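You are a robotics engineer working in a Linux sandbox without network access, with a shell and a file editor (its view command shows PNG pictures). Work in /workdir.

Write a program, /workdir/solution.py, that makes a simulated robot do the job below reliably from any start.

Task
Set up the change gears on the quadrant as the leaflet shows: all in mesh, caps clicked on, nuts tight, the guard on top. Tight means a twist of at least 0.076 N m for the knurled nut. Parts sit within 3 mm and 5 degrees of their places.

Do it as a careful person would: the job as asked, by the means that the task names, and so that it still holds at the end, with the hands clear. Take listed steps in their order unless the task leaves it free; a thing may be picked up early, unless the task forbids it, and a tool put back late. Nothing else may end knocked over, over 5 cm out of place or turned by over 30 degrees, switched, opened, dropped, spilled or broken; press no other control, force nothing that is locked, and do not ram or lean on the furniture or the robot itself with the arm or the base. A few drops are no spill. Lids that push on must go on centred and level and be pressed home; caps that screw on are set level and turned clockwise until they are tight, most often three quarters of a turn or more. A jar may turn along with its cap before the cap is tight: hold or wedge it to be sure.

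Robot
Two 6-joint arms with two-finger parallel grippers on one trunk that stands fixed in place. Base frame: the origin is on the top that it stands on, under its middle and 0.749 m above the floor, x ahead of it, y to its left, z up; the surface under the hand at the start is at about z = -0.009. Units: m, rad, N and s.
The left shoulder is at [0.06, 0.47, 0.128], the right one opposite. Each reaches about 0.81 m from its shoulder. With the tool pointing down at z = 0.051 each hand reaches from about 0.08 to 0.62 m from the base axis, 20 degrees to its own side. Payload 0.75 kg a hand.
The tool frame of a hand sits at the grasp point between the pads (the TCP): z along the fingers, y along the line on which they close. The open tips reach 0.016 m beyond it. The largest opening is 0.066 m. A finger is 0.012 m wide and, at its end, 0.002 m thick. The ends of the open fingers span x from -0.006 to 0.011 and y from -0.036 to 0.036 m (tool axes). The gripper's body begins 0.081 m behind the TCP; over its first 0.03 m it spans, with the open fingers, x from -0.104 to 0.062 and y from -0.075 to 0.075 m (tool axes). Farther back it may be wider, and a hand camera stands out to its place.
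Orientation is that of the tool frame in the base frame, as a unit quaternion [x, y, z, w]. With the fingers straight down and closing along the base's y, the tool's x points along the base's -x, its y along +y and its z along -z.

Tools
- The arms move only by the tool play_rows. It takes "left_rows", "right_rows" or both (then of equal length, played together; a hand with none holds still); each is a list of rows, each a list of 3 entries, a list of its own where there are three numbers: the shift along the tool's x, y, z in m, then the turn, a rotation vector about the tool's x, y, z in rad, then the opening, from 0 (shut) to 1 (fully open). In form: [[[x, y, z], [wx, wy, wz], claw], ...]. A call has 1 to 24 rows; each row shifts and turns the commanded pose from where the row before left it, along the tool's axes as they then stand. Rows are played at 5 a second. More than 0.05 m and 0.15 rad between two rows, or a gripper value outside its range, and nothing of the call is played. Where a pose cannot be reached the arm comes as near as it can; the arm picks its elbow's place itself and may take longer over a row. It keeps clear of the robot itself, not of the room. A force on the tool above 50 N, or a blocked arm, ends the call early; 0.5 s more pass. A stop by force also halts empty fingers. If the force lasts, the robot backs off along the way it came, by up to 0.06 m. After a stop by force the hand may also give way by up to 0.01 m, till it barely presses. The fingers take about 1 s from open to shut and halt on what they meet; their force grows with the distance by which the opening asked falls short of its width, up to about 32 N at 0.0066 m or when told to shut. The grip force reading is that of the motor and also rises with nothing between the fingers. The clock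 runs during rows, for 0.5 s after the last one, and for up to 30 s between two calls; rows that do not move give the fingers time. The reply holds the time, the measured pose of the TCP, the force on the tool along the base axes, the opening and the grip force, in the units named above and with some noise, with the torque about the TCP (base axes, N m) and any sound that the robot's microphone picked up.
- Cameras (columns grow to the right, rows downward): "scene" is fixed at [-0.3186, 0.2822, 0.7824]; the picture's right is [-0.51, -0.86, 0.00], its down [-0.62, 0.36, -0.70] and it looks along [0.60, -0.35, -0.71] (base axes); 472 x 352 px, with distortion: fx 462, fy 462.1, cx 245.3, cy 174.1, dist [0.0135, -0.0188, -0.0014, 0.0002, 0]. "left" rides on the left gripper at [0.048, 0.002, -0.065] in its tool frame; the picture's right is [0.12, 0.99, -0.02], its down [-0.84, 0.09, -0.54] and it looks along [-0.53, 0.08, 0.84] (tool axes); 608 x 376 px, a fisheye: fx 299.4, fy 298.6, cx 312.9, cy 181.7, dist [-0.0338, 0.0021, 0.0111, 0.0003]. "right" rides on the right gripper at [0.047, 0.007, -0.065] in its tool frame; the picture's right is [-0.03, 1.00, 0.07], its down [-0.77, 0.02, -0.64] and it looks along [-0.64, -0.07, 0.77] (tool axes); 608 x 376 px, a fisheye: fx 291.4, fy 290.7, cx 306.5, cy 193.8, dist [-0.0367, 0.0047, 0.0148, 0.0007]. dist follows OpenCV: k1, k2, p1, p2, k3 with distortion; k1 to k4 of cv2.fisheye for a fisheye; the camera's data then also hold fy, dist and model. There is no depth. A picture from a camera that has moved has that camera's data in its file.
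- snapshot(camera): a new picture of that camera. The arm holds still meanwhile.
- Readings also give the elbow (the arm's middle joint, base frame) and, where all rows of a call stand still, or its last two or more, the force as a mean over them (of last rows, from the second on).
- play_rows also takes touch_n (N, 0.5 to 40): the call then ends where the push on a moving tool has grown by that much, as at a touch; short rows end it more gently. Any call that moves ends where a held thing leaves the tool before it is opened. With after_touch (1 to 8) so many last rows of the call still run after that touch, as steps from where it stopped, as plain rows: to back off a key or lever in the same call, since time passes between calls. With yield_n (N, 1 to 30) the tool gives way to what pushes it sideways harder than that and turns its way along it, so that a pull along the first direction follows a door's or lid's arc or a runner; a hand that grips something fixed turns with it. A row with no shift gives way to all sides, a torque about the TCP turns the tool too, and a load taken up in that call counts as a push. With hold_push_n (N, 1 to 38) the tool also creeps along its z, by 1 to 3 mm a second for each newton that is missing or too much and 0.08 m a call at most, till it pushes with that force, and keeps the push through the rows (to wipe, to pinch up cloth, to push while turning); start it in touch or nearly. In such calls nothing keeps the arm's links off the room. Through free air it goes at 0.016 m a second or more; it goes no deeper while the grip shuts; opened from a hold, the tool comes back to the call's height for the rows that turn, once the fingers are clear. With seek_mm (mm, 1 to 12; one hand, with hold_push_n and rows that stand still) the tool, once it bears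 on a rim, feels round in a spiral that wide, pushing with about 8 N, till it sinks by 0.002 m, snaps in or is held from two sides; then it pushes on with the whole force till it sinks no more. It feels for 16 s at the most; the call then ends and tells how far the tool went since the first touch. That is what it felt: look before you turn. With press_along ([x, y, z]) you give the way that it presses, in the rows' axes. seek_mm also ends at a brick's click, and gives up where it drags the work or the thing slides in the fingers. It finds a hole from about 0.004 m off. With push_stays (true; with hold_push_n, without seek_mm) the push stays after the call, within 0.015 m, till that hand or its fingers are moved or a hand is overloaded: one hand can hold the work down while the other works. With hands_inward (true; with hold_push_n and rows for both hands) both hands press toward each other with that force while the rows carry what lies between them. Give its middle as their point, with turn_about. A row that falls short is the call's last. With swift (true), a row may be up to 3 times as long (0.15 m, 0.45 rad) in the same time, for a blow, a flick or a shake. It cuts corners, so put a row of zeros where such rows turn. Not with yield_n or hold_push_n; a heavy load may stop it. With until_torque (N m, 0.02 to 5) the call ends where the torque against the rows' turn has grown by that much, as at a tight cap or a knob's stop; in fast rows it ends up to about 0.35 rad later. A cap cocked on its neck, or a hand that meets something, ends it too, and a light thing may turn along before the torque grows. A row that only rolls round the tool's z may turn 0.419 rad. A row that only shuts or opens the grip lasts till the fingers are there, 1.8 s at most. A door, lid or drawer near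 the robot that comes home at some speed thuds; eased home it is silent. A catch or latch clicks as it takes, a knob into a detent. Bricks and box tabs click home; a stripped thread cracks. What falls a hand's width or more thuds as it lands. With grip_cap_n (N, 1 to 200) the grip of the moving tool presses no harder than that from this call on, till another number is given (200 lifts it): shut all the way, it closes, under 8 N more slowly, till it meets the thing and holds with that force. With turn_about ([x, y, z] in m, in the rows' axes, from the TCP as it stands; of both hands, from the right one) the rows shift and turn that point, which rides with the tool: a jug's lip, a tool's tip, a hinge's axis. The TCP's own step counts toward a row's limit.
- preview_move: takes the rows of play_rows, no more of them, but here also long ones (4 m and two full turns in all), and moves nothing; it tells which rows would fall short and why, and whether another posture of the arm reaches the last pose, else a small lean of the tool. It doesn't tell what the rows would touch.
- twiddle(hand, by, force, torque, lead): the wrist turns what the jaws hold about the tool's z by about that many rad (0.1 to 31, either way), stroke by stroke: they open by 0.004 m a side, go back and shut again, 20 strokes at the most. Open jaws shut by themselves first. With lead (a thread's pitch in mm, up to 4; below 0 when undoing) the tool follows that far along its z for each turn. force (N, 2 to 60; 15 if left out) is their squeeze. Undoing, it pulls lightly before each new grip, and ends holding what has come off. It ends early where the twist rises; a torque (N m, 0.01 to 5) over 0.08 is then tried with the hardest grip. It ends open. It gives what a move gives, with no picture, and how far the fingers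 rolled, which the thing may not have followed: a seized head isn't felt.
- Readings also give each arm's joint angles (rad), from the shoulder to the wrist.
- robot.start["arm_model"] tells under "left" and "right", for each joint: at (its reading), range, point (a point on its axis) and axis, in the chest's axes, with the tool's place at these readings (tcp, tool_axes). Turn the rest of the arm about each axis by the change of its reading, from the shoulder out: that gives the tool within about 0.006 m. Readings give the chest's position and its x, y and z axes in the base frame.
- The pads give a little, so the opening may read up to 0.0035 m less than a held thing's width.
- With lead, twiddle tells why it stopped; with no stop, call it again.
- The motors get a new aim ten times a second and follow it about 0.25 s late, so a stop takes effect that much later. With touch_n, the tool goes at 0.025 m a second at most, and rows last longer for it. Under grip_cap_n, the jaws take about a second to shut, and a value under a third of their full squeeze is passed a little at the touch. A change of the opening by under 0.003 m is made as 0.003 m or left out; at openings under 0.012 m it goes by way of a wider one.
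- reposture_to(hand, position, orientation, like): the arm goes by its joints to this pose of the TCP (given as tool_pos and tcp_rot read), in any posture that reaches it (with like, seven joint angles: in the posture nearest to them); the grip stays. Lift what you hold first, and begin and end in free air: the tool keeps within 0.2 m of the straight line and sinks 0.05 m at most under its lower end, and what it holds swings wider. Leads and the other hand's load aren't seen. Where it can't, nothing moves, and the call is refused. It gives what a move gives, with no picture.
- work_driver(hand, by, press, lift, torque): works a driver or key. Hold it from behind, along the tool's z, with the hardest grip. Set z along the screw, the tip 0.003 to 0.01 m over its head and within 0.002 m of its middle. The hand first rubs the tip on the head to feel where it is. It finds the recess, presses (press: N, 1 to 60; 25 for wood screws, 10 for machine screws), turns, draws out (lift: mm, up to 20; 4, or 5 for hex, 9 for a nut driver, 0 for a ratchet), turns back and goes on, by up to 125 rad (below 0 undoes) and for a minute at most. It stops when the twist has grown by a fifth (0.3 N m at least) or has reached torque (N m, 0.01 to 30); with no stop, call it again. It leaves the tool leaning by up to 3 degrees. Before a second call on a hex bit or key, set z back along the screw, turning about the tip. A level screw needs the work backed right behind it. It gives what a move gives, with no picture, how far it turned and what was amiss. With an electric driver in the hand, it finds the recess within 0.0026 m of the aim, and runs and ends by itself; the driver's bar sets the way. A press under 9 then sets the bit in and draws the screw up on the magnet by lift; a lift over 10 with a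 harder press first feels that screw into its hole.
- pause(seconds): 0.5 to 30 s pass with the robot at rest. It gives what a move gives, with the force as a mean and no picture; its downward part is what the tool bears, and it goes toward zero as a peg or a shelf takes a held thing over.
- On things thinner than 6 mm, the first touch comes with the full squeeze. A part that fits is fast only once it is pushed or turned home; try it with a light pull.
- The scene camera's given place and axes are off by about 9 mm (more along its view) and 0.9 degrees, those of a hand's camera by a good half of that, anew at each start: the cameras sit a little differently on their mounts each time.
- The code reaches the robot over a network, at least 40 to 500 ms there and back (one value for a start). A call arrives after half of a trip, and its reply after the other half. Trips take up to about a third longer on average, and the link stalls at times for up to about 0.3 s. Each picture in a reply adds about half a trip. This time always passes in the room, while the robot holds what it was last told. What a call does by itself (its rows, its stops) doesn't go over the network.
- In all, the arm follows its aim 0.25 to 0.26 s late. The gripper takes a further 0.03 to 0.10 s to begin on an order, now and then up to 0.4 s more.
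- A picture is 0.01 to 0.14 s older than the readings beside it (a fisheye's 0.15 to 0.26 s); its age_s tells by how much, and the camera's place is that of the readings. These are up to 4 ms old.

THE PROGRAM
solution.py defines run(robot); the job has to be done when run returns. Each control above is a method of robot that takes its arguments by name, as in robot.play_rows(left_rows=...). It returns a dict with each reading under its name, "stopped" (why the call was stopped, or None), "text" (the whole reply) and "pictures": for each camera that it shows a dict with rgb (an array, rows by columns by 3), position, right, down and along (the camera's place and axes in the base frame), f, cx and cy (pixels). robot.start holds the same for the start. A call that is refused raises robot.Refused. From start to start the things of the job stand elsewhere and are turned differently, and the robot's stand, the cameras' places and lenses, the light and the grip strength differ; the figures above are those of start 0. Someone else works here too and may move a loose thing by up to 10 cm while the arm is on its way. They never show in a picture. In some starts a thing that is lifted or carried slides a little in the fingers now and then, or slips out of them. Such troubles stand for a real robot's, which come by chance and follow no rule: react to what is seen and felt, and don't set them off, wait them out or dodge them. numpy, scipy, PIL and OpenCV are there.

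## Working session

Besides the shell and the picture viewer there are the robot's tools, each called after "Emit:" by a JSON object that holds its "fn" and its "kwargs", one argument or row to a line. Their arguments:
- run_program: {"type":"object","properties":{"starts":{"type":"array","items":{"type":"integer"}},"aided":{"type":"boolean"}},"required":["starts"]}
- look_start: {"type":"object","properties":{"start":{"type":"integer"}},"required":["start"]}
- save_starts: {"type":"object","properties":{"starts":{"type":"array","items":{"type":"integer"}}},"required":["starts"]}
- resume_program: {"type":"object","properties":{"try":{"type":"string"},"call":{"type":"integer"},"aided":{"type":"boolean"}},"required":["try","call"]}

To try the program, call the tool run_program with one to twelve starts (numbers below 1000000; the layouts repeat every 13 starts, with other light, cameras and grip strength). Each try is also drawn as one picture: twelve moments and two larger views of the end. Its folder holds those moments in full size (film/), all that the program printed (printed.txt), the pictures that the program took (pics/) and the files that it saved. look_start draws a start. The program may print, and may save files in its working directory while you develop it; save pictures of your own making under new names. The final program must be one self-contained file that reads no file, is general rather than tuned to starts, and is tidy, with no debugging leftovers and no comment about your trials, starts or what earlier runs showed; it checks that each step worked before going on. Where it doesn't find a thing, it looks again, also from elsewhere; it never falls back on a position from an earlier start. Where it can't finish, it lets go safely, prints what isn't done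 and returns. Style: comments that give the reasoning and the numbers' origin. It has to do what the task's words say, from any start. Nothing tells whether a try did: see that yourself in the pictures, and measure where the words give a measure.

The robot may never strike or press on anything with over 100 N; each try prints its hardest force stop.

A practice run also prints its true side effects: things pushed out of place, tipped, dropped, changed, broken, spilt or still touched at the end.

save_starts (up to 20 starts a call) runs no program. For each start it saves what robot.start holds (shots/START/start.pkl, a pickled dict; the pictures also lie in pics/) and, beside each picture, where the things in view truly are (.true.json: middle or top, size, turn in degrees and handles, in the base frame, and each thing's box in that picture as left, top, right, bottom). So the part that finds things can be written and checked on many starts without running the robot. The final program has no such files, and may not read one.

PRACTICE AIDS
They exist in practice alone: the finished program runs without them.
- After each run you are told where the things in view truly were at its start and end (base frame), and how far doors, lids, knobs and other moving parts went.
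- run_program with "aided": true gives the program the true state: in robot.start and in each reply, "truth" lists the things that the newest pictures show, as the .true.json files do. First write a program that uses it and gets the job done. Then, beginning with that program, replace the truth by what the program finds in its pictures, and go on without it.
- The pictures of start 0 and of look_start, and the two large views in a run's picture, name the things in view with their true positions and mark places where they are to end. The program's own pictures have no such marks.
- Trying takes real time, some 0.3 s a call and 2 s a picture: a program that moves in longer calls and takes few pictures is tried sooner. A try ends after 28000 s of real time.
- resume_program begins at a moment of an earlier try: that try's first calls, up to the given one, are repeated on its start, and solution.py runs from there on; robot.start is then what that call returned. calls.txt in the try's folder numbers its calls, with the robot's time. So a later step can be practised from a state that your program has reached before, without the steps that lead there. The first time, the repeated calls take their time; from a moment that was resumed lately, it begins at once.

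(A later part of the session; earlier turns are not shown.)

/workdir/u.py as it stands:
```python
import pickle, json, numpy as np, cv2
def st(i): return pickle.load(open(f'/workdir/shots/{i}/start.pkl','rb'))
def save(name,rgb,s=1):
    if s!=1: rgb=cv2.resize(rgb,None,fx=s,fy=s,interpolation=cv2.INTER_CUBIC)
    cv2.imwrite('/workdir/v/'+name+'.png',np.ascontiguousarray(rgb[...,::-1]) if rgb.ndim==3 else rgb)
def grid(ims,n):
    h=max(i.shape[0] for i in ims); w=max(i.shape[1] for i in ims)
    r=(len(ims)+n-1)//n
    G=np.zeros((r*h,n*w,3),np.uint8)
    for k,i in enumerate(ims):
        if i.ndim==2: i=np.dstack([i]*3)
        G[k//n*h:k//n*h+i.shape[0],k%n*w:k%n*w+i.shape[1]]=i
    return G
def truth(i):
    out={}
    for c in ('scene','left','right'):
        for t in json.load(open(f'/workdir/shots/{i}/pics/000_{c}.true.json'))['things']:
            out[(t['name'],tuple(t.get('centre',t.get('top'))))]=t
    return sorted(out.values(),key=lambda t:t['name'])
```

```bash
cd /workdir/runs/003_start0; ls . pics film; cut -c1-260 printed.txt; head -20 calls.txt
```

```text
.:
calls.txt
film
film.png
log.pkl
pics
printed.txt
solution.py

film:
00_0s.png
01_5s.png
02_11s.png
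03_17s.png
04_22s.png
05_30s.png
06_30s.png
07_36s.png
08_41s.png
09_47s.png
10_49s.png
11_49s.png

pics:
000_left.json
000_left.png
000_right.json
000_right.png
000_scene.json
000_scene.png
020_left.json
020_left.png
023_left.json
023_left.png
025_left.json
025_left.png
027_left.json
027_left.png
030_left.json
030_left.png
032_left.json
032_left.png
034_left.json
034_left.png
037_left.json
037_left.png
039_left.json
039_left.png
042_left.json
042_left.png
045_left.json
045_left.png
047_left.json
047_left.png
049_left.json
049_left.png
051_left.json
051_left.png
054_left.json
054_left.png
059_right.json
059_right.png
061_right.json
061_right.png
062_scene.json
062_scene.png
 left t1.0 real0.5 cmd [346.7  62.  232.2] err [-0.5  0.7  0.7] rot [ 0.11 -0.   -0.  ] F [-7.5, 9.9, -6.6] T [-0.16, -0.16, 0.02] gap 0.066 0.1 None
time_s: 1.0
left_tool_pos: [0.3462, 0.0627, 0.2329]
left_tcp_rot: [0.003, 1.0, 0.008, -0.005]
left_wrist_force: [-7.5, 9.9, -6.6]
left_mean force: [-4.85, 7.42, -4.7]
left_torque: [-0.16, -0.16, 0.02]
left_finger_gap: 0.066
left_grasp_force: 0.1
left_joint angles: [0.958, 0.581, 0.0, 0.696, 0.0, 1.883, 0.951]
left_elbow: [0.1829, 0.2939, 0.346]
right_tool_pos: [0.2834, -0.2106, 0.296]
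right_tcp_rot: [-0.002, 1.0, -0.005, -0.005]
right_wrist_force: [0.7, 0.4, -0.4]
right_mean force: [-0.23, -0.06, 0.38]
right_torque: [-0.14, 0.01, 0.0]
right_finger_gap: 0.066
right_grasp_force: 0.0
right_joint angles: [0.859, -0.023, 0.0, 1.372, 0.002, 1.808, 0.855]
right_elbow: [0.0941, -0.43, 0.4288]
left joints allow a turn about the tool's z of: [4.014, -2.094]
chest position: [0.0001, 0.0001, 0.1281]
chest axes: [[1.0, 0.0, 0.0], [0.0, 1.0, 0.0], [0.0, 0.0, 1.0]]
['stopped', 'text', 'time_s', 'left_tool_pos', 'left_tcp_rot', 'left_wrist_force', 'left_mean force', 'left_torque', 'left_finger_gap', 'left_grasp_force', 'left_joint angles', 'left_elbow', 'right_tool_pos', 'right_tcp_rot', 'right_wrist_force', 'right_mean f
 left t2.0 real0.4 cmd [346.7  62.  232.2] err [-0.5  0.7  0.7] rot [ 0.11 -0.   -0.  ] F [-7.1, 11.1, -7.3] T [-0.19, -0.14, 0.01] gap 0.066 0.0 None
 left t3.0 real0.4 cmd [346.7  62.  232.2] err [-0.5  0.7  0.7] rot [ 0.11 -0.   -0.  ] F [-7.7, 10.4, -7.4] T [-0.17, -0.11, 0.02] gap 0.066 0.1 None
 right t4.6 real0.7 cmd [ 250. -400.  250.] err [0.4 2.1 0.6] rot [ 0.57  0.23 -0.  ] F [4.2, 1.2, 4.0] T [-0.01, 0.23, -0.02] gap 0.066 0.1 None
 left t5.4 real0.4 cmd [347.2  62.  232.2] err [-1.   0.7  0.7] rot [ 0.11 -0.   -0.  ] F [-3.7, 5.9, -2.9] T [-0.03, -0.02, 0.04] gap 0.066 0.1 None
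 left t6.2 real0.6 cmd [347.7  62.  232.2] err [-1.2  0.3  2.2] rot [-0.   -0.11 -0.  ] F [-8.7, 12.2, -7.4] T [-0.16, -0.14, 0.0] gap 0.066 0.0 None
 left t7.0 real0.4 cmd [348.7  62.  232.2] err [-2.3  0.6  3.3] rot [-0.11 -0.11 -0.  ] F [-9.4, 13.3, -6.8] T [-0.16, -0.14, 0.05] gap 0.066 0.1 None
 left t7.8 real0.4 cmd [349.7  62.  232.2] err [-2.9  0.3  2.3] rot [-0.   -0.11 -0.12] F [-8.6, 12.9, -6.9] T [-0.08, -0.08, -0.03] gap 0.066 0.0 None
 left t8.6 real0.4 cmd [351.7  62.  232.2] err [-2.2  0.   2.1] rot [-0.   -0.11 -0.  ] F [-10.0, 12.9, -6.9] T [-0.15, -0.13, 0.02] gap 0.066 0.2 None
 left t9.4 real0.4 cmd [353.7  62.  232.2] err [-2.5  0.6  2.7] rot [-0.   -0.11 -0.  ] F [-10.0, 12.2, -7.4] T [-0.16, -0.1, 0.01] gap 0.066 0.0 None
 left t10.2 real0.4 cmd [353.2  62.  232.2] err [-1.8  0.7  2.6] rot [0. 0. 0.] F [-10.2, 12.9, -7.8] T [-0.14, -0.13, -0.01] gap 0.066 0.0 None
 left t11.0 real0.3 cmd [352.7  62.  232.2] err [-1.3  0.7  2.6] rot [0. 0. 0.] F [-9.5, 13.2, -7.8] T [-0.14, -0.1, 0.01] gap 0.066 0.1 None
 left t11.8 real0.5 cmd [351.7  62.  232.2] err [-0.3  0.7  2.5] rot [0. 0. 0.] F [0.5, -0.7, 1.6] T [0.18, 0.05, -0.01] gap 0.066 0.1 None
 left t12.6 real0.3 cmd [350.7  62.  232.2] err [0.8 0.5 1.6] rot [0. 0. 0.] F [4.6, -6.4, 5.8] T [0.17, 0.1, 0.01] gap 0.066 0.0 None
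 left t13.4 real0.3 cmd [348.7  62.  232.2] err [ 1.4  0.  -1.9] rot [ 0.46  0.23 -0.  ] F [7.4, -9.7, 5.3] T [0.2, 0.12, 0.0] gap 0.066 0.1 None
 left t14.2 real0.3 cmd [346.7  62.  232.2] err [ 1.8 -0.6 -3.2] rot [0.46 0.34 0.  ] F [8.7, -11.4, 5.7] T [0.22, 0.08, -0.03] gap 0.066 0.0 None
 left t15.6 real0.6 cmd [380.   0. 250.] err [-2.4  1.   2.6] rot [ 0.06  0.2  -0.22] F [-3.4, 7.5, -3.1] T [0.08, 0.16, 0.0] gap 0.066 0.0 None
0.9514508247375488 taken
 left t16.9 real0.6 cmd [450.  80. 250.] err [ 2.  -1.7 -8. ] rot [0.37 0.92 0.36] F [9.3, -13.0, 4.6] T [0.04, 0.14, 0.07] gap 0.066 0.0 None
 left t18.1 real0.5 cmd [450. -80. 250.] err [-1.7 92.1  0.9] rot [-0.44  0.09 -0.14] F [-4.2, 7.6, -2.7] T [-0.14, -0.02, -0.11] gap 0.066 0.0 None
 left t20.5 real1.0 cmd [270. -60. 160.] err [ 1.3 92.7 -6.8] rot [1.03 0.   0.  ] F [7.2, -15.2, 2.4] T [0.25, 0.0, -0.01] gap 0.066 0.0 None
 left t22.0 real0.6 cmd [270. -60. 100.] err [ 1.6 92.6  6.1] rot [-0.34 -0.69 -0.  ] F [0.0, -1.5, 2.3] T [0.22, 0.07, 0.0] gap 0.066 0.0 None
 left t24.3 real1.0 cmd [270. -60. 100.] err [ 1.2 92.6  4.4] rot [-0.62 -0.61  0.44] F [1.3, -3.3, 3.1] T [0.22, 0.05, -0.01] gap 0.066 0.1 None
 left t26.7 real1.0 cmd [270. -60. 100.] err [ 0.8 93.8  2.9] rot [-0.32 -0.49  0.16] F [-2.4, 4.4, -0.2] T [-0.16, -0.13, 0.02] gap 0.066 0.1 None
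 left t30.2 real1.5 cmd [270. -40.  70.] err [-1.1 92.9 -6.5] rot [ 0.69  0.11 -0.46] F [2.8, -6.6, -2.3] T [-0.17, -0.17, -0.03] gap 0.066 0.0 None
 left t31.6 real0.6 cmd [270.  20.  90.] err [ -2.4  61.6 -17.5] rot [-1.83 -0.34  1.6 ] F [-1.7, 1.4, -1.9] T [-0.19, -0.08, 0.07] gap 0.066 0.1 stopped in row 4 (left hand): the force on the tool passed its limit at 53 N (the readings are from after the stop
 left t32.8 real0.6 cmd [258. 220. 120.] err [   7.8 -138.2  -48.9] rot [-5.05 -1.15  3.67] F [-2.0, 2.7, -4.7] T [-0.1, -0.03, 0.06] gap 0.066 0.1 stopped in row 3 (left hand): the force on the tool passed its limit at 62 N (the readings are from after the st
 left t34.3 real0.8 cmd [258. 220.  35.] err [  13.  -145.1  -21.6] rot [-5.62 -1.83  1.83] F [-2.2, 5.7, 5.0] T [-0.49, 0.03, -0.08] gap 0.0653 0.1 stopped in row 5 (left hand): the force on the tool passed its limit at 59 N (the readings are from after the s
 left t35.7 real0.6 cmd [190. 266.  35.] err [  70.8 -188.8  -23.8] rot [-9.64 -3.21  7.69] F [-1.3, 1.3, -4.6] T [0.11, 0.03, 0.08] gap 0.066 0.5 stopped in row 3 (left hand): the force on the tool passed its limit at 62 N (the readings are from after the sto
 left t37.1 real0.8 cmd [164. 181.  35.] err [  94.7 -133.4  -14. ] rot [-5.16 -2.75  6.42] F [-0.3, 4.2, 7.7] T [-0.44, 0.05, -0.17] gap 0.064 0.0 stopped in row 4 (left hand): the force on the tool passed its limit at 72 N (the readings are from after the st
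 left t38.3 real0.6 cmd [168.  43.  35.] err [ 92.8   5.4 -10.7] rot [-2.06 -1.72  4.58] F [-0.5, 2.4, 8.1] T [-0.33, 0.07, -0.17] gap 0.0644 0.0 stopped in row 3 (left hand): the force on the tool passed its limit at 60 N (the readings are from after the stop
 left t39.5 real0.6 cmd [156.   3.  35.] err [108.1  43.   -8.3] rot [ 0.69 -1.03  3.09] F [2.6, -4.5, 5.8] T [-0.12, 0.02, -0.1] gap 0.0587 0.0 stopped in row 3 (left hand): the force on the tool passed its limit at 68 N (the readings are from after the stop)
 left t40.7 real0.5 cmd [180. -77.  35.] err [ 87.4 123.2  -7.8] rot [4.01 0.   0.11] F [3.1, -6.2, 3.1] T [-0.08, 0.08, -0.09] gap 0.0584 0.0 stopped in row 3 (left hand): the force on the tool passed its limit at 69 N (the readings are from after the stop); 
 left t42.1 real0.6 cmd [200. -70. 150.] err [ 84.7 116.9 -17.2] rot [4.59 0.34 0.69] F [0.6, -1.0, -3.8] T [-0.1, -0.09, -0.02] gap 0.0653 0.0 None
 left t44.7 real1.2 cmd [300. 300. 200.] err [ 81.7 113.1   6.8] rot [2.75 1.37 0.8 ] F [1.6, 0.7, -4.7] T [-0.1, -0.17, 0.02] gap 0.0653 0.0 None
 right t46.9 real1.1 cmd [ 365. -384.   45.] err [-4.1  2.8  1. ] rot [ 0.57  0.8  -0.11] F [-4.9, -1.6, 0.8] T [-0.13, 0.2, 0.01] gap 0.066 0.1 None
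 right t48.9 real0.9 cmd [ 489. -334.   45.] err [-2.7  2.7 -0.4] rot [ 0.69  0.8  -0.23] F [-8.5, -3.2, 0.3] T [0.1, -0.15, 0.01] gap 0.066 0.1 None
[{'name': 'black change wheel', 'centre': [0.164, 0.181, -0.004], 'size': [0.039, 0.039, 0.01], 'yaw': -174.0, 'tilt': 0, 'foot_top_z': [-0.009, 0.001]}, {'name': 'red change wheel', 'centre': [0.288, -0.539, -0.004], 'size': [0.048, 0.048, 0.01], 'yaw': -106.
1 1.0 s play_rows
2 2.0 s play_rows
3 3.0 s play_rows
4 4.6 s play_rows
5 5.4 s play_rows
6 6.2 s play_rows
7 7.0 s play_rows
8 7.8 s play_rows
9 8.6 s play_rows
10 9.4 s play_rows
11 10.2 s play_rows
12 11.0 s play_rows
13 11.8 s play_rows
14 12.6 s play_rows
15 13.4 s play_rows
16 14.2 s play_rows
17 15.6 s play_rows
18 15.7 s snapshot
19 16.9 s play_rows
20 17.0 s snapshot
```

View /workdir/runs/003_start0/film.png

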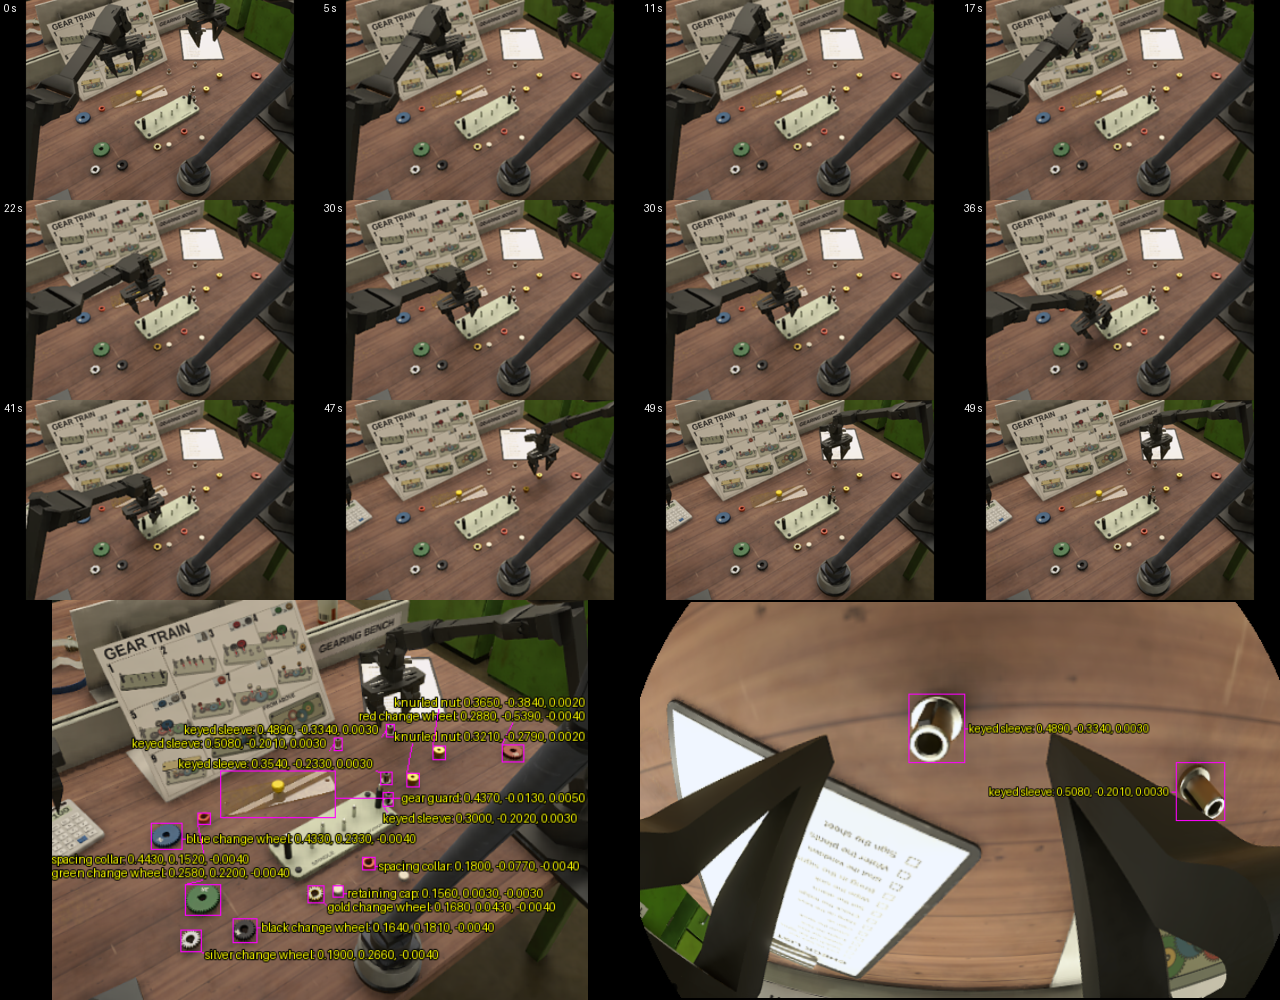

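```bash
cd /workdir; cat >> u.py <<'E'
import glob
def log(n):
    return pickle.load(open(glob.glob(f'/workdir/runs/{n:03d}_*/log.pkl')[0],'rb'))
E
python3 -c "
from u import *
L=log(3)
for i,e in enumerate(L):
    t=e['r']['text']
    extra=[l for l in t.split('\n') if not l.startswith(('left_','right_','chest','time'))]
    if i in (20,30,31,32,33): print(i,extra,e['r']['stopped'],[k for k in e['r'].keys()])
S=[e for e in L if e['kind']=='snap']
ims=[e['r']['pictures'][e['cam']]['rgb'][::-1,::-1] for e in S]
save('a',grid(ims[0:4],2),1.6)
save('b',grid(ims[4:8]+ims[-3:-1],2),1.6)
"
```

```text
20 ['left hand out of reach, approached as far as the arm can: row 2 (row 2: the arm is stretched; short by 0.013 m and 0.0 rad)', "left joints allow a turn about the tool's z of: [3.84, -2.094]"] None ['stopped', 'text', 'time_s', 'left_tool_pos', 'left_tcp_rot', 'left_wrist_force', 'left_torque', 'left_finger_gap', 'left_grasp_force', 'left_joint angles', 'left_elbow', 'left hand out of reach, approached as far as the arm can', 'right_tool_pos', 'right_tcp_rot', 'right_wrist_force', 'right_torque', 'right_finger_gap', 'right_grasp_force', 'right_joint angles', 'right_elbow', "left joints allow a turn about the tool's z of", 'chest position', 'chest axes', 'truth']
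30 ["left joints allow a turn about the tool's z of: [4.014, -1.92]"] None ['stopped', 'text', 'time_s', 'left_tool_pos', 'left_tcp_rot', 'left_wrist_force', 'left_mean force', 'left_torque', 'left_finger_gap', 'left_grasp_force', 'left_joint angles', 'left_elbow', 'right_tool_pos', 'right_tcp_rot', 'right_wrist_force', 'right_mean force', 'right_torque', 'right_finger_gap', 'right_grasp_force', 'right_joint angles', 'right_elbow', "left joints allow a turn about the tool's z of", 'chest position', 'chest axes', 'truth']
31 ['taken'] None ['stopped', 'text', 'taken', 'truth', 'pictures']
32 ["left joints allow a turn about the tool's z of: [4.014, -1.92]", 'stops so far: 1, the hardest at 53 N', 'stopped in row 4 (left hand): the force on the tool passed its limit at 53 N (the readings are from after the stop); the commanded pose is now the measured one'] stopped in row 4 (left hand): the force on the tool passed its limit at 53 N (the readings are from after the stop); the commanded pose is now the measured one ['stopped', 'text', 'time_s', 'left_tool_pos', 'left_tcp_rot', 'left_wrist_force', 'left_mean force', 'left_torque', 'left_finger_gap', 'left_grasp_force', 'left_joint angles', 'left_elbow', 'right_tool_pos', 'right_tcp_rot', 'right_wrist_force', 'right_mean force', 'right_torque', 'right_finger_gap', 'right_grasp_force', 'right_joint angles', 'right_elbow', "left joints allow a turn about the tool's z of", 'chest position', 'chest axes', 'stops so far', 'stopped in row 4 (left hand)', 'truth']
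33 ['taken'] None ['stopped', 'text', 'taken', 'truth', 'pictures']
```

View /workdir/v/a.png

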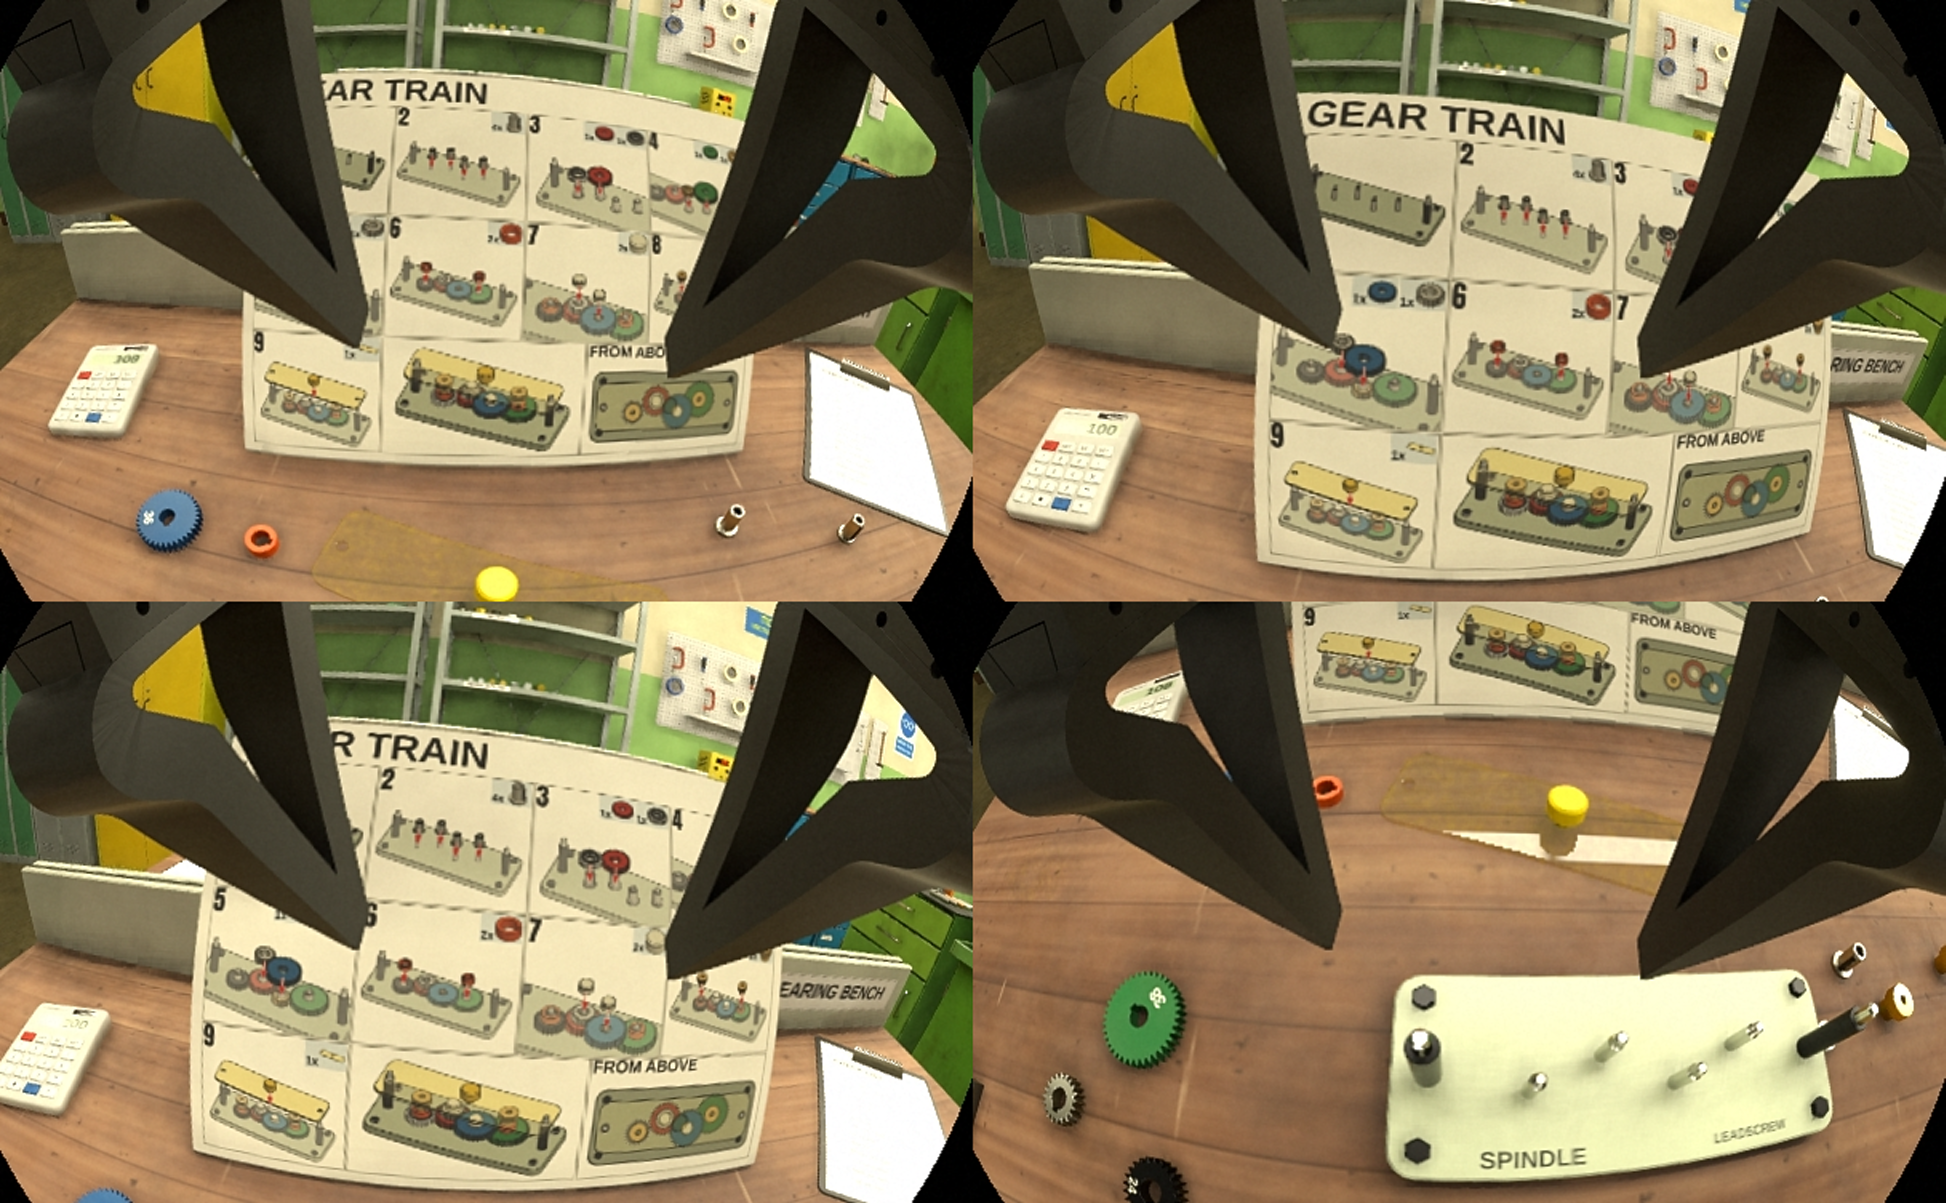

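View /workdir/v/b.png

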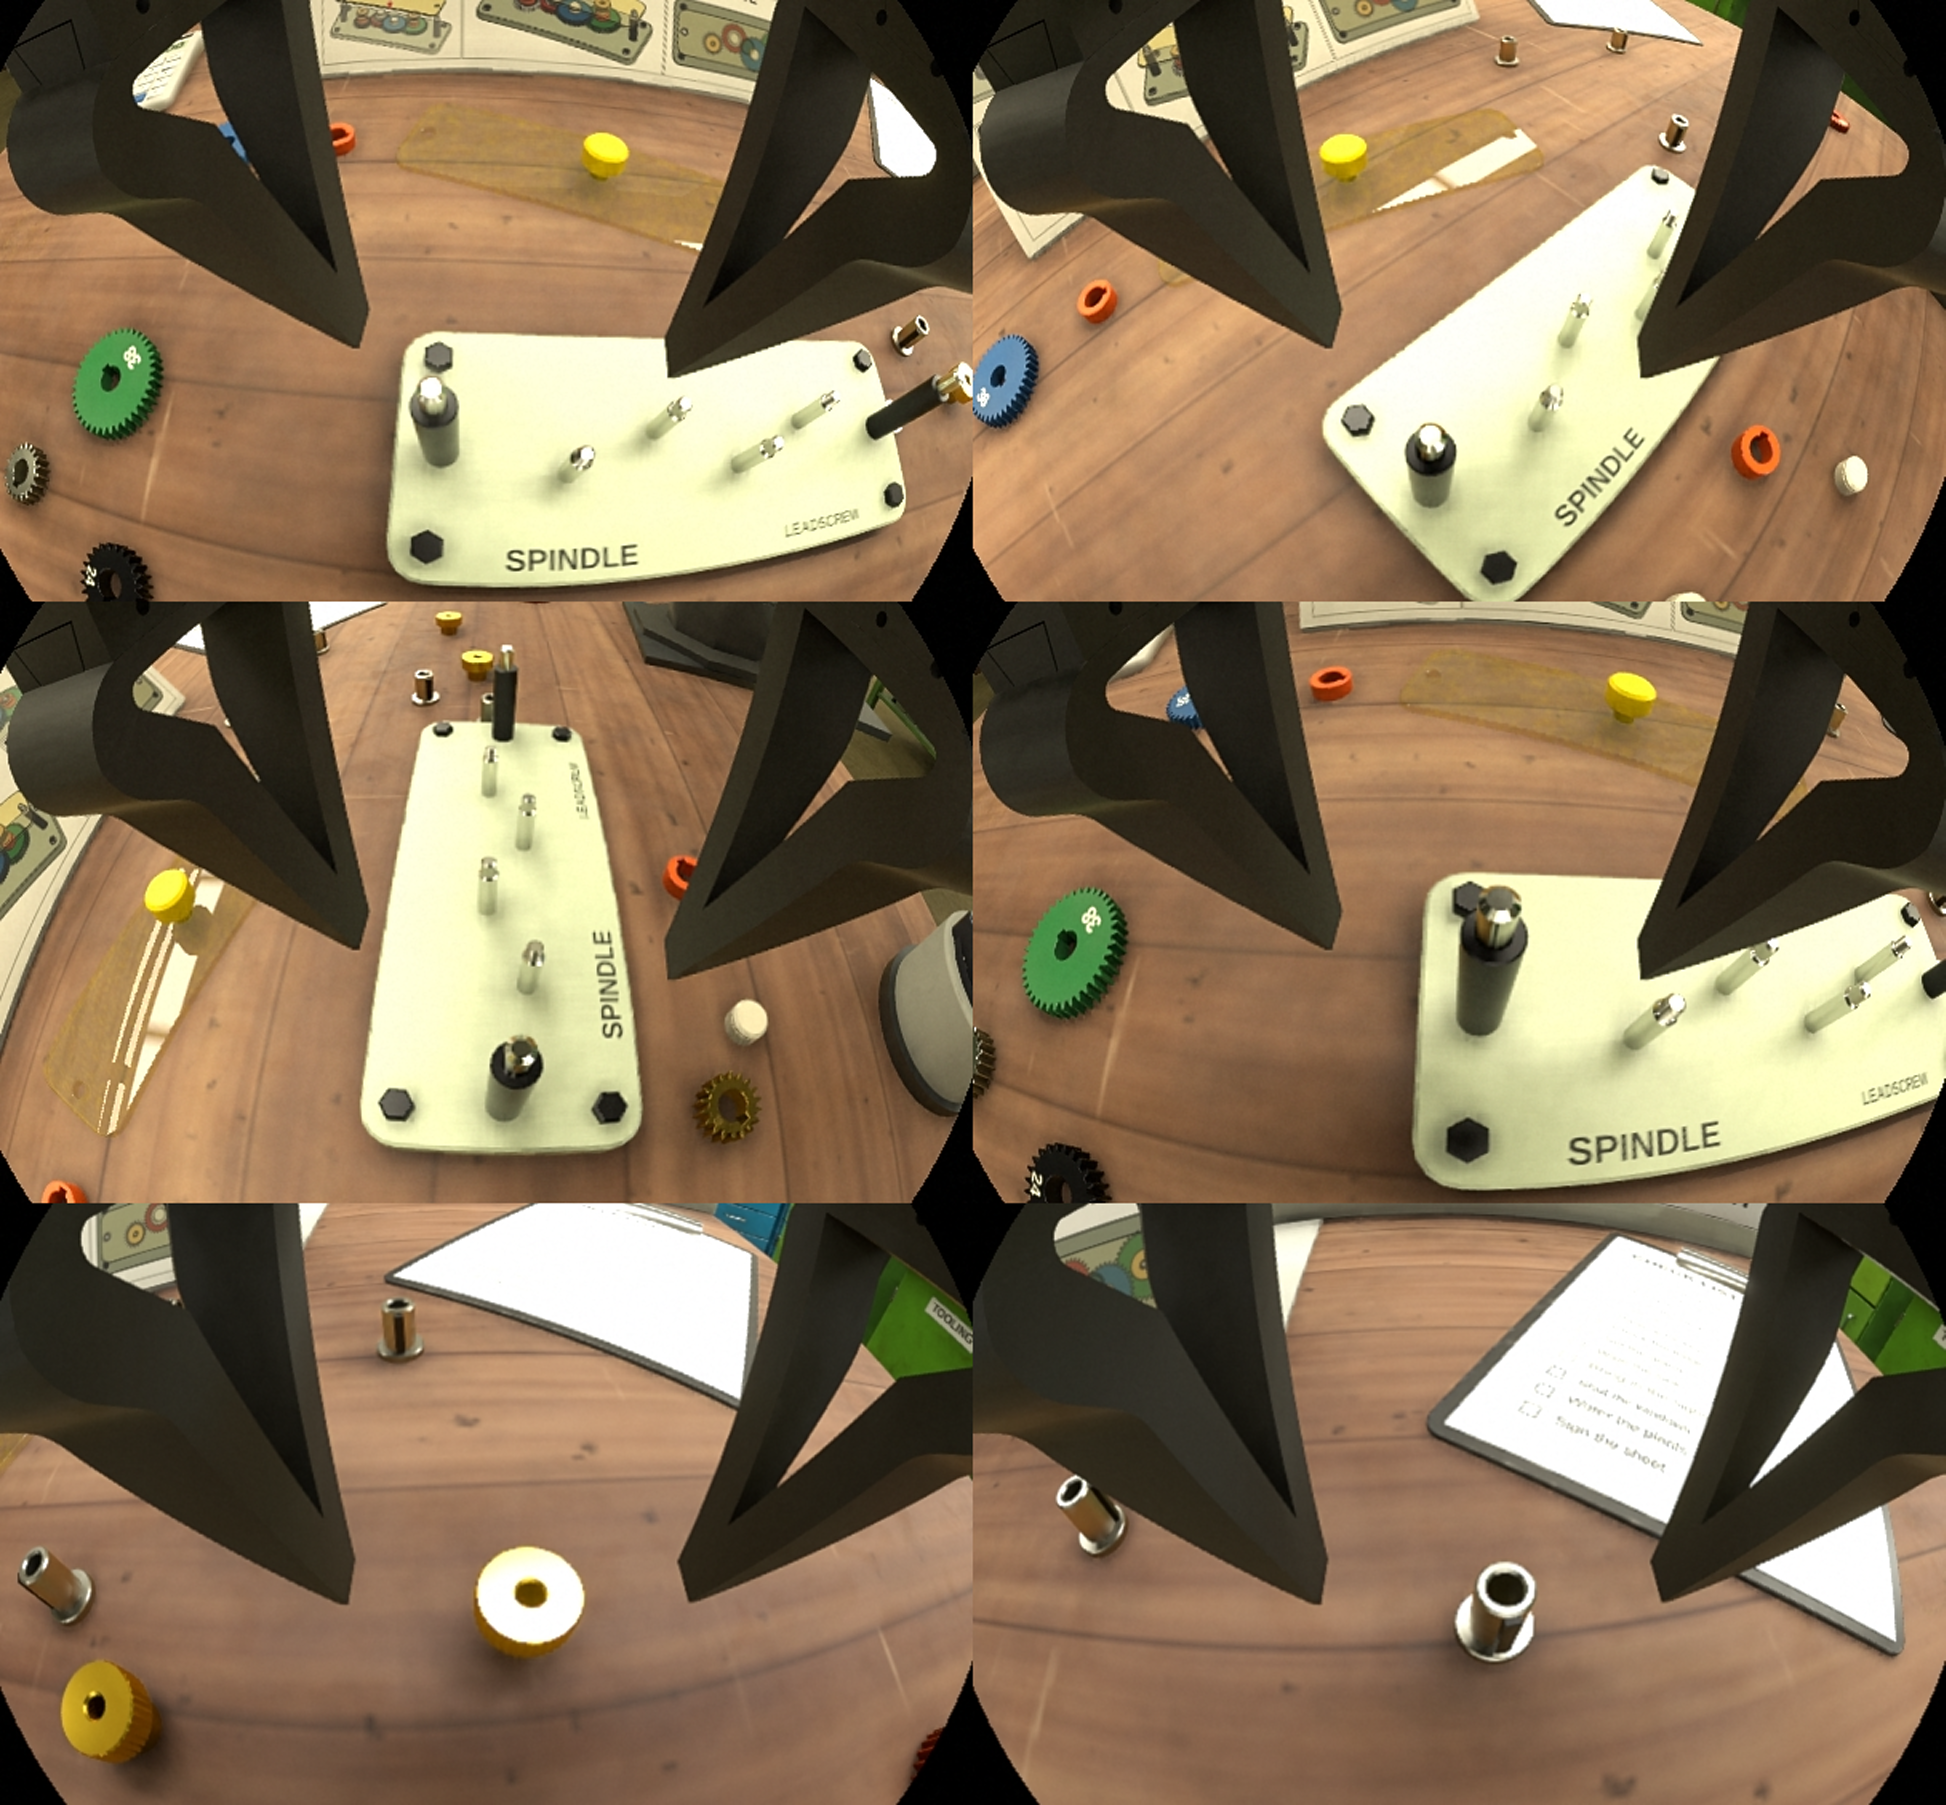

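```bash
cd /workdir; cat > dev/kin.py <<'E'
import numpy as np, pickle, time, cv2
from scipy.spatial.transform import Rotation as Rot
def Rz(a): c,s=np.cos(a),np.sin(a); return np.array([[c,-s,0],[s,c,0],[0,0,1.]])
def Ry(a): c,s=np.cos(a),np.sin(a); return np.array([[c,0,s],[0,1.,0],[-s,0,c]])
def Rx(a): c,s=np.cos(a),np.sin(a); return np.array([[1.,0,0],[0,c,-s],[0,s,c]])
UP=np.hypot(0.3,0.05955); KINK=np.arctan2(0.05955,0.3); FORE=0.3; HAND=0.19974
SG={'left':-1,'right':1}
def SH(n): return np.array([0.06,-0.47*SG[n],0.128])
def fk(n,q):
    s=SG[n]; A=Rz(s*q[0]); e=SH(n)+A@Ry(q[1]+KINK)[:,2]*UP
    B=A@Ry(q[1]+q[2]); w=e+B[:,2]*FORE
    R=B@Rz(s*q[3])@Ry(q[4])@Rz(s*q[5])
    return w+R[:,2]*HAND,R,e
def ik(n,p,R,ref6=None):
    s=SG[n]; w=p-R[:,2]*HAND-SH(n); h=np.arctan2(w[1],w[0]); d=np.linalg.norm(w)
    c=(d*d-UP*UP-FORE*FORE)/(2*UP*FORE)
    if abs(c)>1: return None
    b=np.arccos(c); a=np.arctan2(np.hypot(w[0],w[1]),w[2])-np.arctan2(FORE*np.sin(b),UP+FORE*np.cos(b))
    q1=a-KINK; q2=b+KINK
    M=(Rz(h)@Ry(q1+q2)).T@R
    q3=np.arctan2(M[1,2],M[0,2]); q4=np.arccos(np.clip(M[2,2],-1,1)); q5=np.arctan2(M[2,1],-M[2,0])
    return np.array([s*h,q1,q2,s*q3,q4,s*q5])
def jac(n,q):
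    p,R,e=fk(n,q); J=np.zeros((9,6))
    for i in range(6):
        d=q.copy(); d[i]+=1e-6; p2,R2,e2=fk(n,d); W=R2@R.T
        J[:,i]=np.r_[p2-p,W[2,1],W[0,2],W[1,0],e2-e]/1e-6
    return J
def readq(n,r):
    q=np.delete(np.array(r[n+'_joint angles']),2); p,R,e=fk(n,q); J=jac(n,q)
    res=np.r_[r[n+'_tool_pos']-p,Rot.from_matrix(Rot.from_quat(r[n+'_tcp_rot']).as_matrix()@R.T).as_rotvec(),r[n+'_elbow']-e]
    w=1/np.r_[[1e-4]*3,[7e-4]*3,[1e-4]*3]
    return q+np.linalg.lstsq(np.vstack([J*w[:,None],np.eye(6)/4e-4]),np.r_[res*w,np.zeros(6)],rcond=None)[0]
def down(yaw=0,pitch=0,roll=0):
    return Rz(np.radians(yaw))@Ry(np.radians(180+pitch))@Rx(np.radians(roll))
E
cat > dev/base1.py <<'E'
LOG=[]
def clean(r,pics=False):
    d={k:v for k,v in r.items() if k!='pictures'}
    if pics: d['pictures']={c:dict(p) for c,p in r['pictures'].items()}
    return d
class Hand:
    def __init__(s,robot,name):
        s.robot=robot; s.name=name; s.r=robot.start
        s.p=s.pos(); s.R=s.rot(); s.g=1.0
    def q(s): return readq(s.name,s.r)
    def pos(s): return fk(s.name,s.q())[0]
    def rot(s): return fk(s.name,s.q())[1]
    def go(s,p=None,R=None,g=None,v=0.03,w=0.14,wait=0,tag='',quiet=False,**kw):
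        p=s.p if p is None else np.array(p,float); R=s.R if R is None else R; g=s.g if g is None else g
        c=ik(s.name,p,R)
        if c is None or c[2]<0.3 or c[4]>2.17 or c[1]>1.2 or abs(c[5])>3: print('UNREACHABLE',tag,p,c); return None
        rv=Rot.from_matrix(s.R.T@R).as_rotvec()
        n=max(1,int(np.ceil(max(np.linalg.norm(p-s.p)/v,np.linalg.norm(rv)/w))))
        rows=[];Rc=s.R
        for i in range(n):
            rows.append([(Rc.T@(p-s.p)/n).tolist(),(rv/n).tolist(),float(g)]); Rc=Rc@Rot.from_rotvec(rv/n).as_matrix()
        rows+=[[[0,0,0],[0,0,0],float(g)]]*wait
        s.p,s.R,s.g=p,R,g
        for i in range(0,len(rows),24):
            s.r=s.robot.play_rows(**{s.name+'_rows':rows[i:i+24]},**kw)
            extra=[l for l in s.r['text'].split('\n') if not l.startswith(('left_','right_','chest','time','left joints','right joints','stops so far'))]
            if extra: print(extra)
            if s.r['stopped'] or 'out of reach' in s.r['text']:
                s.p=s.pos(); s.R=s.rot(); break
        LOG.append(dict(kind='go',tag=tag,hand=s.name,cp=p,cR=R,c=c,q=s.q(),g=g,r=clean(s.r)))
        if not quiet: print(tag,s.name,'t%.1f'%s.r['time_s'],'cmd',np.round(p*1000,1),'err',np.round((s.pos()-p)*1000,1),'dq',np.round((s.q()-c)*1000,1),'F',s.r[s.name+'_wrist_force'],'T',s.r[s.name+'_torque'],'gap',s.r[s.name+'_finger_gap'],s.r[s.name+'_grasp_force'])
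        return s.r
    def goq(s,c,**kw):
        p,R,_=fk(s.name,c); return s.go(p,R,**kw)
    def snap(s,cam=None,tag=''):
        r=s.robot.snapshot(camera=cam or s.name)
        LOG.append(dict(kind='snap',tag=tag,hand=s.name,cam=cam or s.name,cp=s.p,cR=s.R,q=s.q(),c=ik(s.name,s.p,s.R),last=clean(s.r),r=clean(r,True)))
        return r
def run(robot):
    np.set_printoptions(suppress=True,linewidth=200)
    LOG.append(dict(kind='start',tag='',r=clean(robot.start,True)))
    try: main(robot)
    finally: pickle.dump(LOG,open('log.pkl','wb'))
E
python3 -c "
from u import *
from dev.kin import *
np.set_printoptions(suppress=True,linewidth=200,precision=2)
for i in range(0,20,3):
  s=st(i)
  for n in ('left','right'):
    m=s['arm_model'][n]; q=np.delete(m['at'],2); p,R,e=fk(n,q)
    print(n,(p-m['tcp']-[0,0,0.128])*1000,abs(R.T-m['tool_axes']).max(),(ik(n,p,R)-q).max(),(readq(n,s)-q)*1000,(s[n+'_tool_pos']-p)*1000,m['point'][1],s['chest position'])
for e in log(3)[:18]:
    n=e['hand'];q=readq(n,e['r']);print((q-ik(n,e['cp'],e['cR']))*1000,q*1000, jac(n,q)[:6].T@np.r_[e['r'][n+'_wrist_force'],e['r'][n+'_torque']])
"
cat dev/kin.py dev/base1.py > solution.py; cat >> solution.py <<'E'
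def main(robot):
    L=Hand(robot,'left'); R=Hand(robot,'right')
    L.go([0.3,0.4,0.2])
    R.go([0.27,-0.06,0.10],down(60),wait=2); R.snap(tag='j')
    c0=ik('right',R.p,R.R)
    for j,stp in enumerate((0.002,0.003,0.003,0.005,0.005,0.006)):
        for k in list(range(1,8))+list(range(6,-8,-1))+list(range(-6,1)):
            c=c0.copy(); c[j]+=k*stp
            R.goq(c,tag='j%d'%j); R.snap(tag='j%d'%j)
    rng=np.random.default_rng(0)
    for H,home,ys,yaws in ((R,[0.3,-0.4,0.2],(-0.3,0.05),(-40,130)),(L,[0.3,0.4,0.2],(-0.06,0.25),(-130,20))):
        k=0
        while k<45:
            p=np.array([rng.uniform(0.22,0.38),rng.uniform(*ys),rng.uniform(0.10,0.18)]); Rm=down(rng.uniform(*yaws),rng.uniform(-3,25) if k%2 else 0,rng.uniform(-12,12) if k%2 else 0)
            c=ik(H.name,p,Rm)
            if c is None or c[2]<0.4 or c[4]>2.15: continue
            k+=1
            H.go(p,Rm,tag='r'); H.snap(tag='r')
        H.go(home,down(0))
        for g in (0.75,0.5,0.3,0.15,0.0,1.0):
            H.go(g=g,wait=3,tag='g'); H.snap(tag='g')
E
```

```text
left [-0.1   0.03 -0.02] 0.0008381645906674279 5.551115123125783e-16 [-0.03 -0.16  0.2  -0.3  -1.01 -0.44] [ 0.2  -0.23  0.02] [0.06, 0.47, 0.0] [0.0001, 0.0001, 0.1281]
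right [-0.09 -0.03 -0.08] 0.0009133841894630439 2.220446049250313e-16 [-0.02 -0.4  -0.38 -0.72 -0.3  -0.38] [ 0.19 -0.07  0.38] [0.06, -0.47, 0.0] [0.0001, 0.0001, 0.1281]
left [-0.01 -0.03 -0.04] 0.0008095083642952498 5.551115123125783e-16 [-0.15 -0.45  0.58  0.21 -0.08  0.45] [ 0.01 -0.07 -0.06] [0.06, 0.47, 0.0] [-0.0002, 0.0001, 0.1281]
right [-0.06  0.04 -0.07] 0.0009624160190230251 4.440892098500626e-16 [ 0.43 -0.19 -0.19 -1.01  0.7   1.  ] [ 0.06 -0.24 -0.13] [0.06, -0.47, 0.0] [-0.0002, 0.0001, 0.1281]
left [-0.16  0.   -0.06] 0.0010533699873149782 1.3877787807814457e-16 [-0.07 -0.5  -0.42  0.04  0.16 -0.06] [ 0.06 -0.    0.16] [0.06, 0.47, 0.0] [-0.0, -0.0002, 0.1278]
right [-0.08 -0.02 -0.06] 0.0007776769583137874 8.881784197001252e-16 [-0.01 -0.74  0.48 -0.16 -0.94  0.21] [0.08 0.02 0.06] [0.06, -0.47, 0.0] [-0.0, -0.0002, 0.1278]
left [-0.12 -0.02 -0.08] 0.0008839063592215261 6.938893903907228e-17 [-0.15 -0.   -0.1   0.56 -0.1  -0.29] [0.02 0.02 0.08] [0.06, 0.47, 0.0] [0.0001, -0.0, 0.1278]
right [-0.   -0.02 -0.03] 0.0007465693874161277 6.288372600415926e-18 [ 0.64 -0.28 -0.32 -0.93  0.18  0.95] [ 0.1   0.12 -0.07] [0.06, -0.47, 0.0] [0.0001, -0.0, 0.1278]
left [-0.01  0.   -0.09] 0.0008924301020851167 2.220446049250313e-16 [-0.33  0.42  0.07  0.14 -0.64  0.49] [ 0.11 -0.   -0.01] [0.06, 0.47, 0.0] [0.0002, 0.0, 0.1278]
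right [-0.07 -0.   -0.02] 0.0008098614949071492 1.6653345369377348e-16 [-0.41  0.18 -0.6   0.18  0.46  0.51] [0.17 0.1  0.12] [0.06, -0.47, 0.0] [0.0002, 0.0, 0.1278]
left [-0.06 -0.04  0.03] 0.0007157702634234052 2.498001805406602e-16 [ 0.11  0.01 -0.31  0.67  0.31  0.36] [ 0.16 -0.06 -0.03] [0.06, 0.47, 0.0] [-0.0001, 0.0, 0.1281]
right [-0.09  0.05  0.02] 0.0009165516184028807 4.640385298237959e-17 [ 0.12  0.05 -0.32  0.14  0.17  1.23] [-0.11 -0.05  0.08] [0.06, -0.47, 0.0] [-0.0001, 0.0, 0.1281]
left [-0.13 -0.03  0.02] 0.000824972878556231 0.0 [-0.64  0.26 -0.28  0.2  -0.64 -0.68] [0.13 0.13 0.08] [0.06, 0.47, 0.0] [-0.0, -0.0, 0.1279]
right [-0.13  0.06 -0.07] 0.0008637519611185227 6.661338147750939e-16 [ 0.24 -0.66  0.48 -0.3   0.02 -0.76] [ 0.03  0.04 -0.03] [0.06, -0.47, 0.0] [-0.0, -0.0, 0.1279]
[ 0.51 -0.74 -1.25 -0.7   4.1  -0.87] [ 958.74  581.54  696.2    -0.61 1883.18  951.38] [0.2  1.76 3.05 0.04 2.23 0.02]
[ 0.51 -0.74 -1.25 -0.7   4.1  -0.87] [ 958.74  581.54  696.2    -0.61 1883.18  951.38] [-0.29  2.02  3.32 -0.12  2.36  0.01]
[ 0.51 -0.74 -1.25 -0.7   4.1  -0.87] [ 958.74  581.54  696.2    -0.61 1883.18  951.38] [0.14 2.12 3.36 0.06 2.35 0.02]
[-1.23  5.23 -5.64 10.75  2.21 -0.13] [ 357.56 -501.05 1969.67    4.84 1687.63  354.02] [-0.09 -0.06 -1.7   0.   -0.64  0.02]
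[ 1.32 -2.62  2.03 -0.68  2.7  -0.05] [ 958.74  581.54  696.2    -0.61 1883.18  951.38] [-0.22  0.68  1.57 -0.08  1.34  0.04]
[ 2.14 -4.4   0.04 -0.78  2.88  0.76] [ 958.75  581.65  690.89   -0.72 1884.77  951.38] [ 0.05  1.88  3.56 -0.    2.76  0.  ]
[ 3.6  -8.08  2.28 -0.56  3.29  2.36] [ 958.58  581.79  686.43   -0.54 1888.07  951.35] [-0.03  1.42  3.51 -0.03  3.02  0.05]
[ 4.43 -8.58  6.93 -0.23  0.63  3.33] [ 957.79  585.17  684.28   -0.24 1888.34  950.69] [-0.16  1.68  3.56 -0.08  2.96 -0.03]
[ 4.06 -4.7   0.38 -0.62  3.38  3.89] [ 954.19  596.97  663.76   -0.68 1897.13  948.  ] [0.33 1.52 3.52 0.11 3.04 0.02]
[ 3.15 -7.42  3.71 -0.03  3.69  3.13] [ 950.07  602.43  652.63   -0.15 1903.72  944.01] [0.51 1.84 3.57 0.2  2.93 0.01]
[ 1.56 -4.9  -0.11  0.53  5.48  2.17] [ 949.27  602.88  652.47    0.42 1903.91  943.86] [ 0.4   1.96  3.76  0.13  3.06 -0.01]
[ 0.75 -2.85 -3.74  0.52  7.06  1.36] [ 949.27  602.88  652.47    0.42 1903.91  943.86] [0.01 2.   3.76 0.   3.05 0.01]
[-0.23  0.27 -9.2  -0.04  8.56 -0.14] [ 949.9   601.95  654.17   -0.1  1902.31  943.97] [ 0.01 -0.53 -0.37 -0.06  0.01 -0.01]
[ -1.89   3.44 -12.24   0.03   9.37  -1.77] [ 949.85  601.12  658.18   -0.01 1900.06  943.96] [-0.02 -1.87 -2.29 -0.02 -1.36  0.01]
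[ -2.45  10.79 -12.17  -0.14   9.1   -2.86] [ 952.53  600.66  671.99   -0.11 1893.87  946.13] [-0.2  -1.17 -2.62 -0.09 -2.18  0.  ]
[ -1.94  18.58 -21.71  -0.31  13.37  -2.96] [ 956.29  600.86  675.74   -0.23 1892.44  949.3 ] [-0.24 -1.18 -2.99 -0.15 -2.6  -0.03]
[ 1.84 -7.43  2.54  3.86  5.95 -4.8 ] [1134.61  680.76  541.46 -468.21 1669.01 1023.22] [-0.79  0.85  1.73  0.1   1.89 -0.04]Traceback (most recent call last):
  File "<string>", line 11, in <module>
    n=e['hand'];q=readq(n,e['r']);print((q-ik(n,e['cp'],e['cR']))*1000,q*1000, jac(n,q)[:6].T@np.r_[e['r'][n+'_wrist_force'],e['r'][n+'_torque']])
                  ~~~~~^^^^^^^^^^
  File "/workdir/dev/kin.py", line 30, in readq
    q=np.delete(np.array(r[n+'_joint angles']),2); p,R,e=fk(n,q); J=jac(n,q)
                         ~^^^^^^^^^^^^^^^^^^^
KeyError: 'left_joint angles'
```

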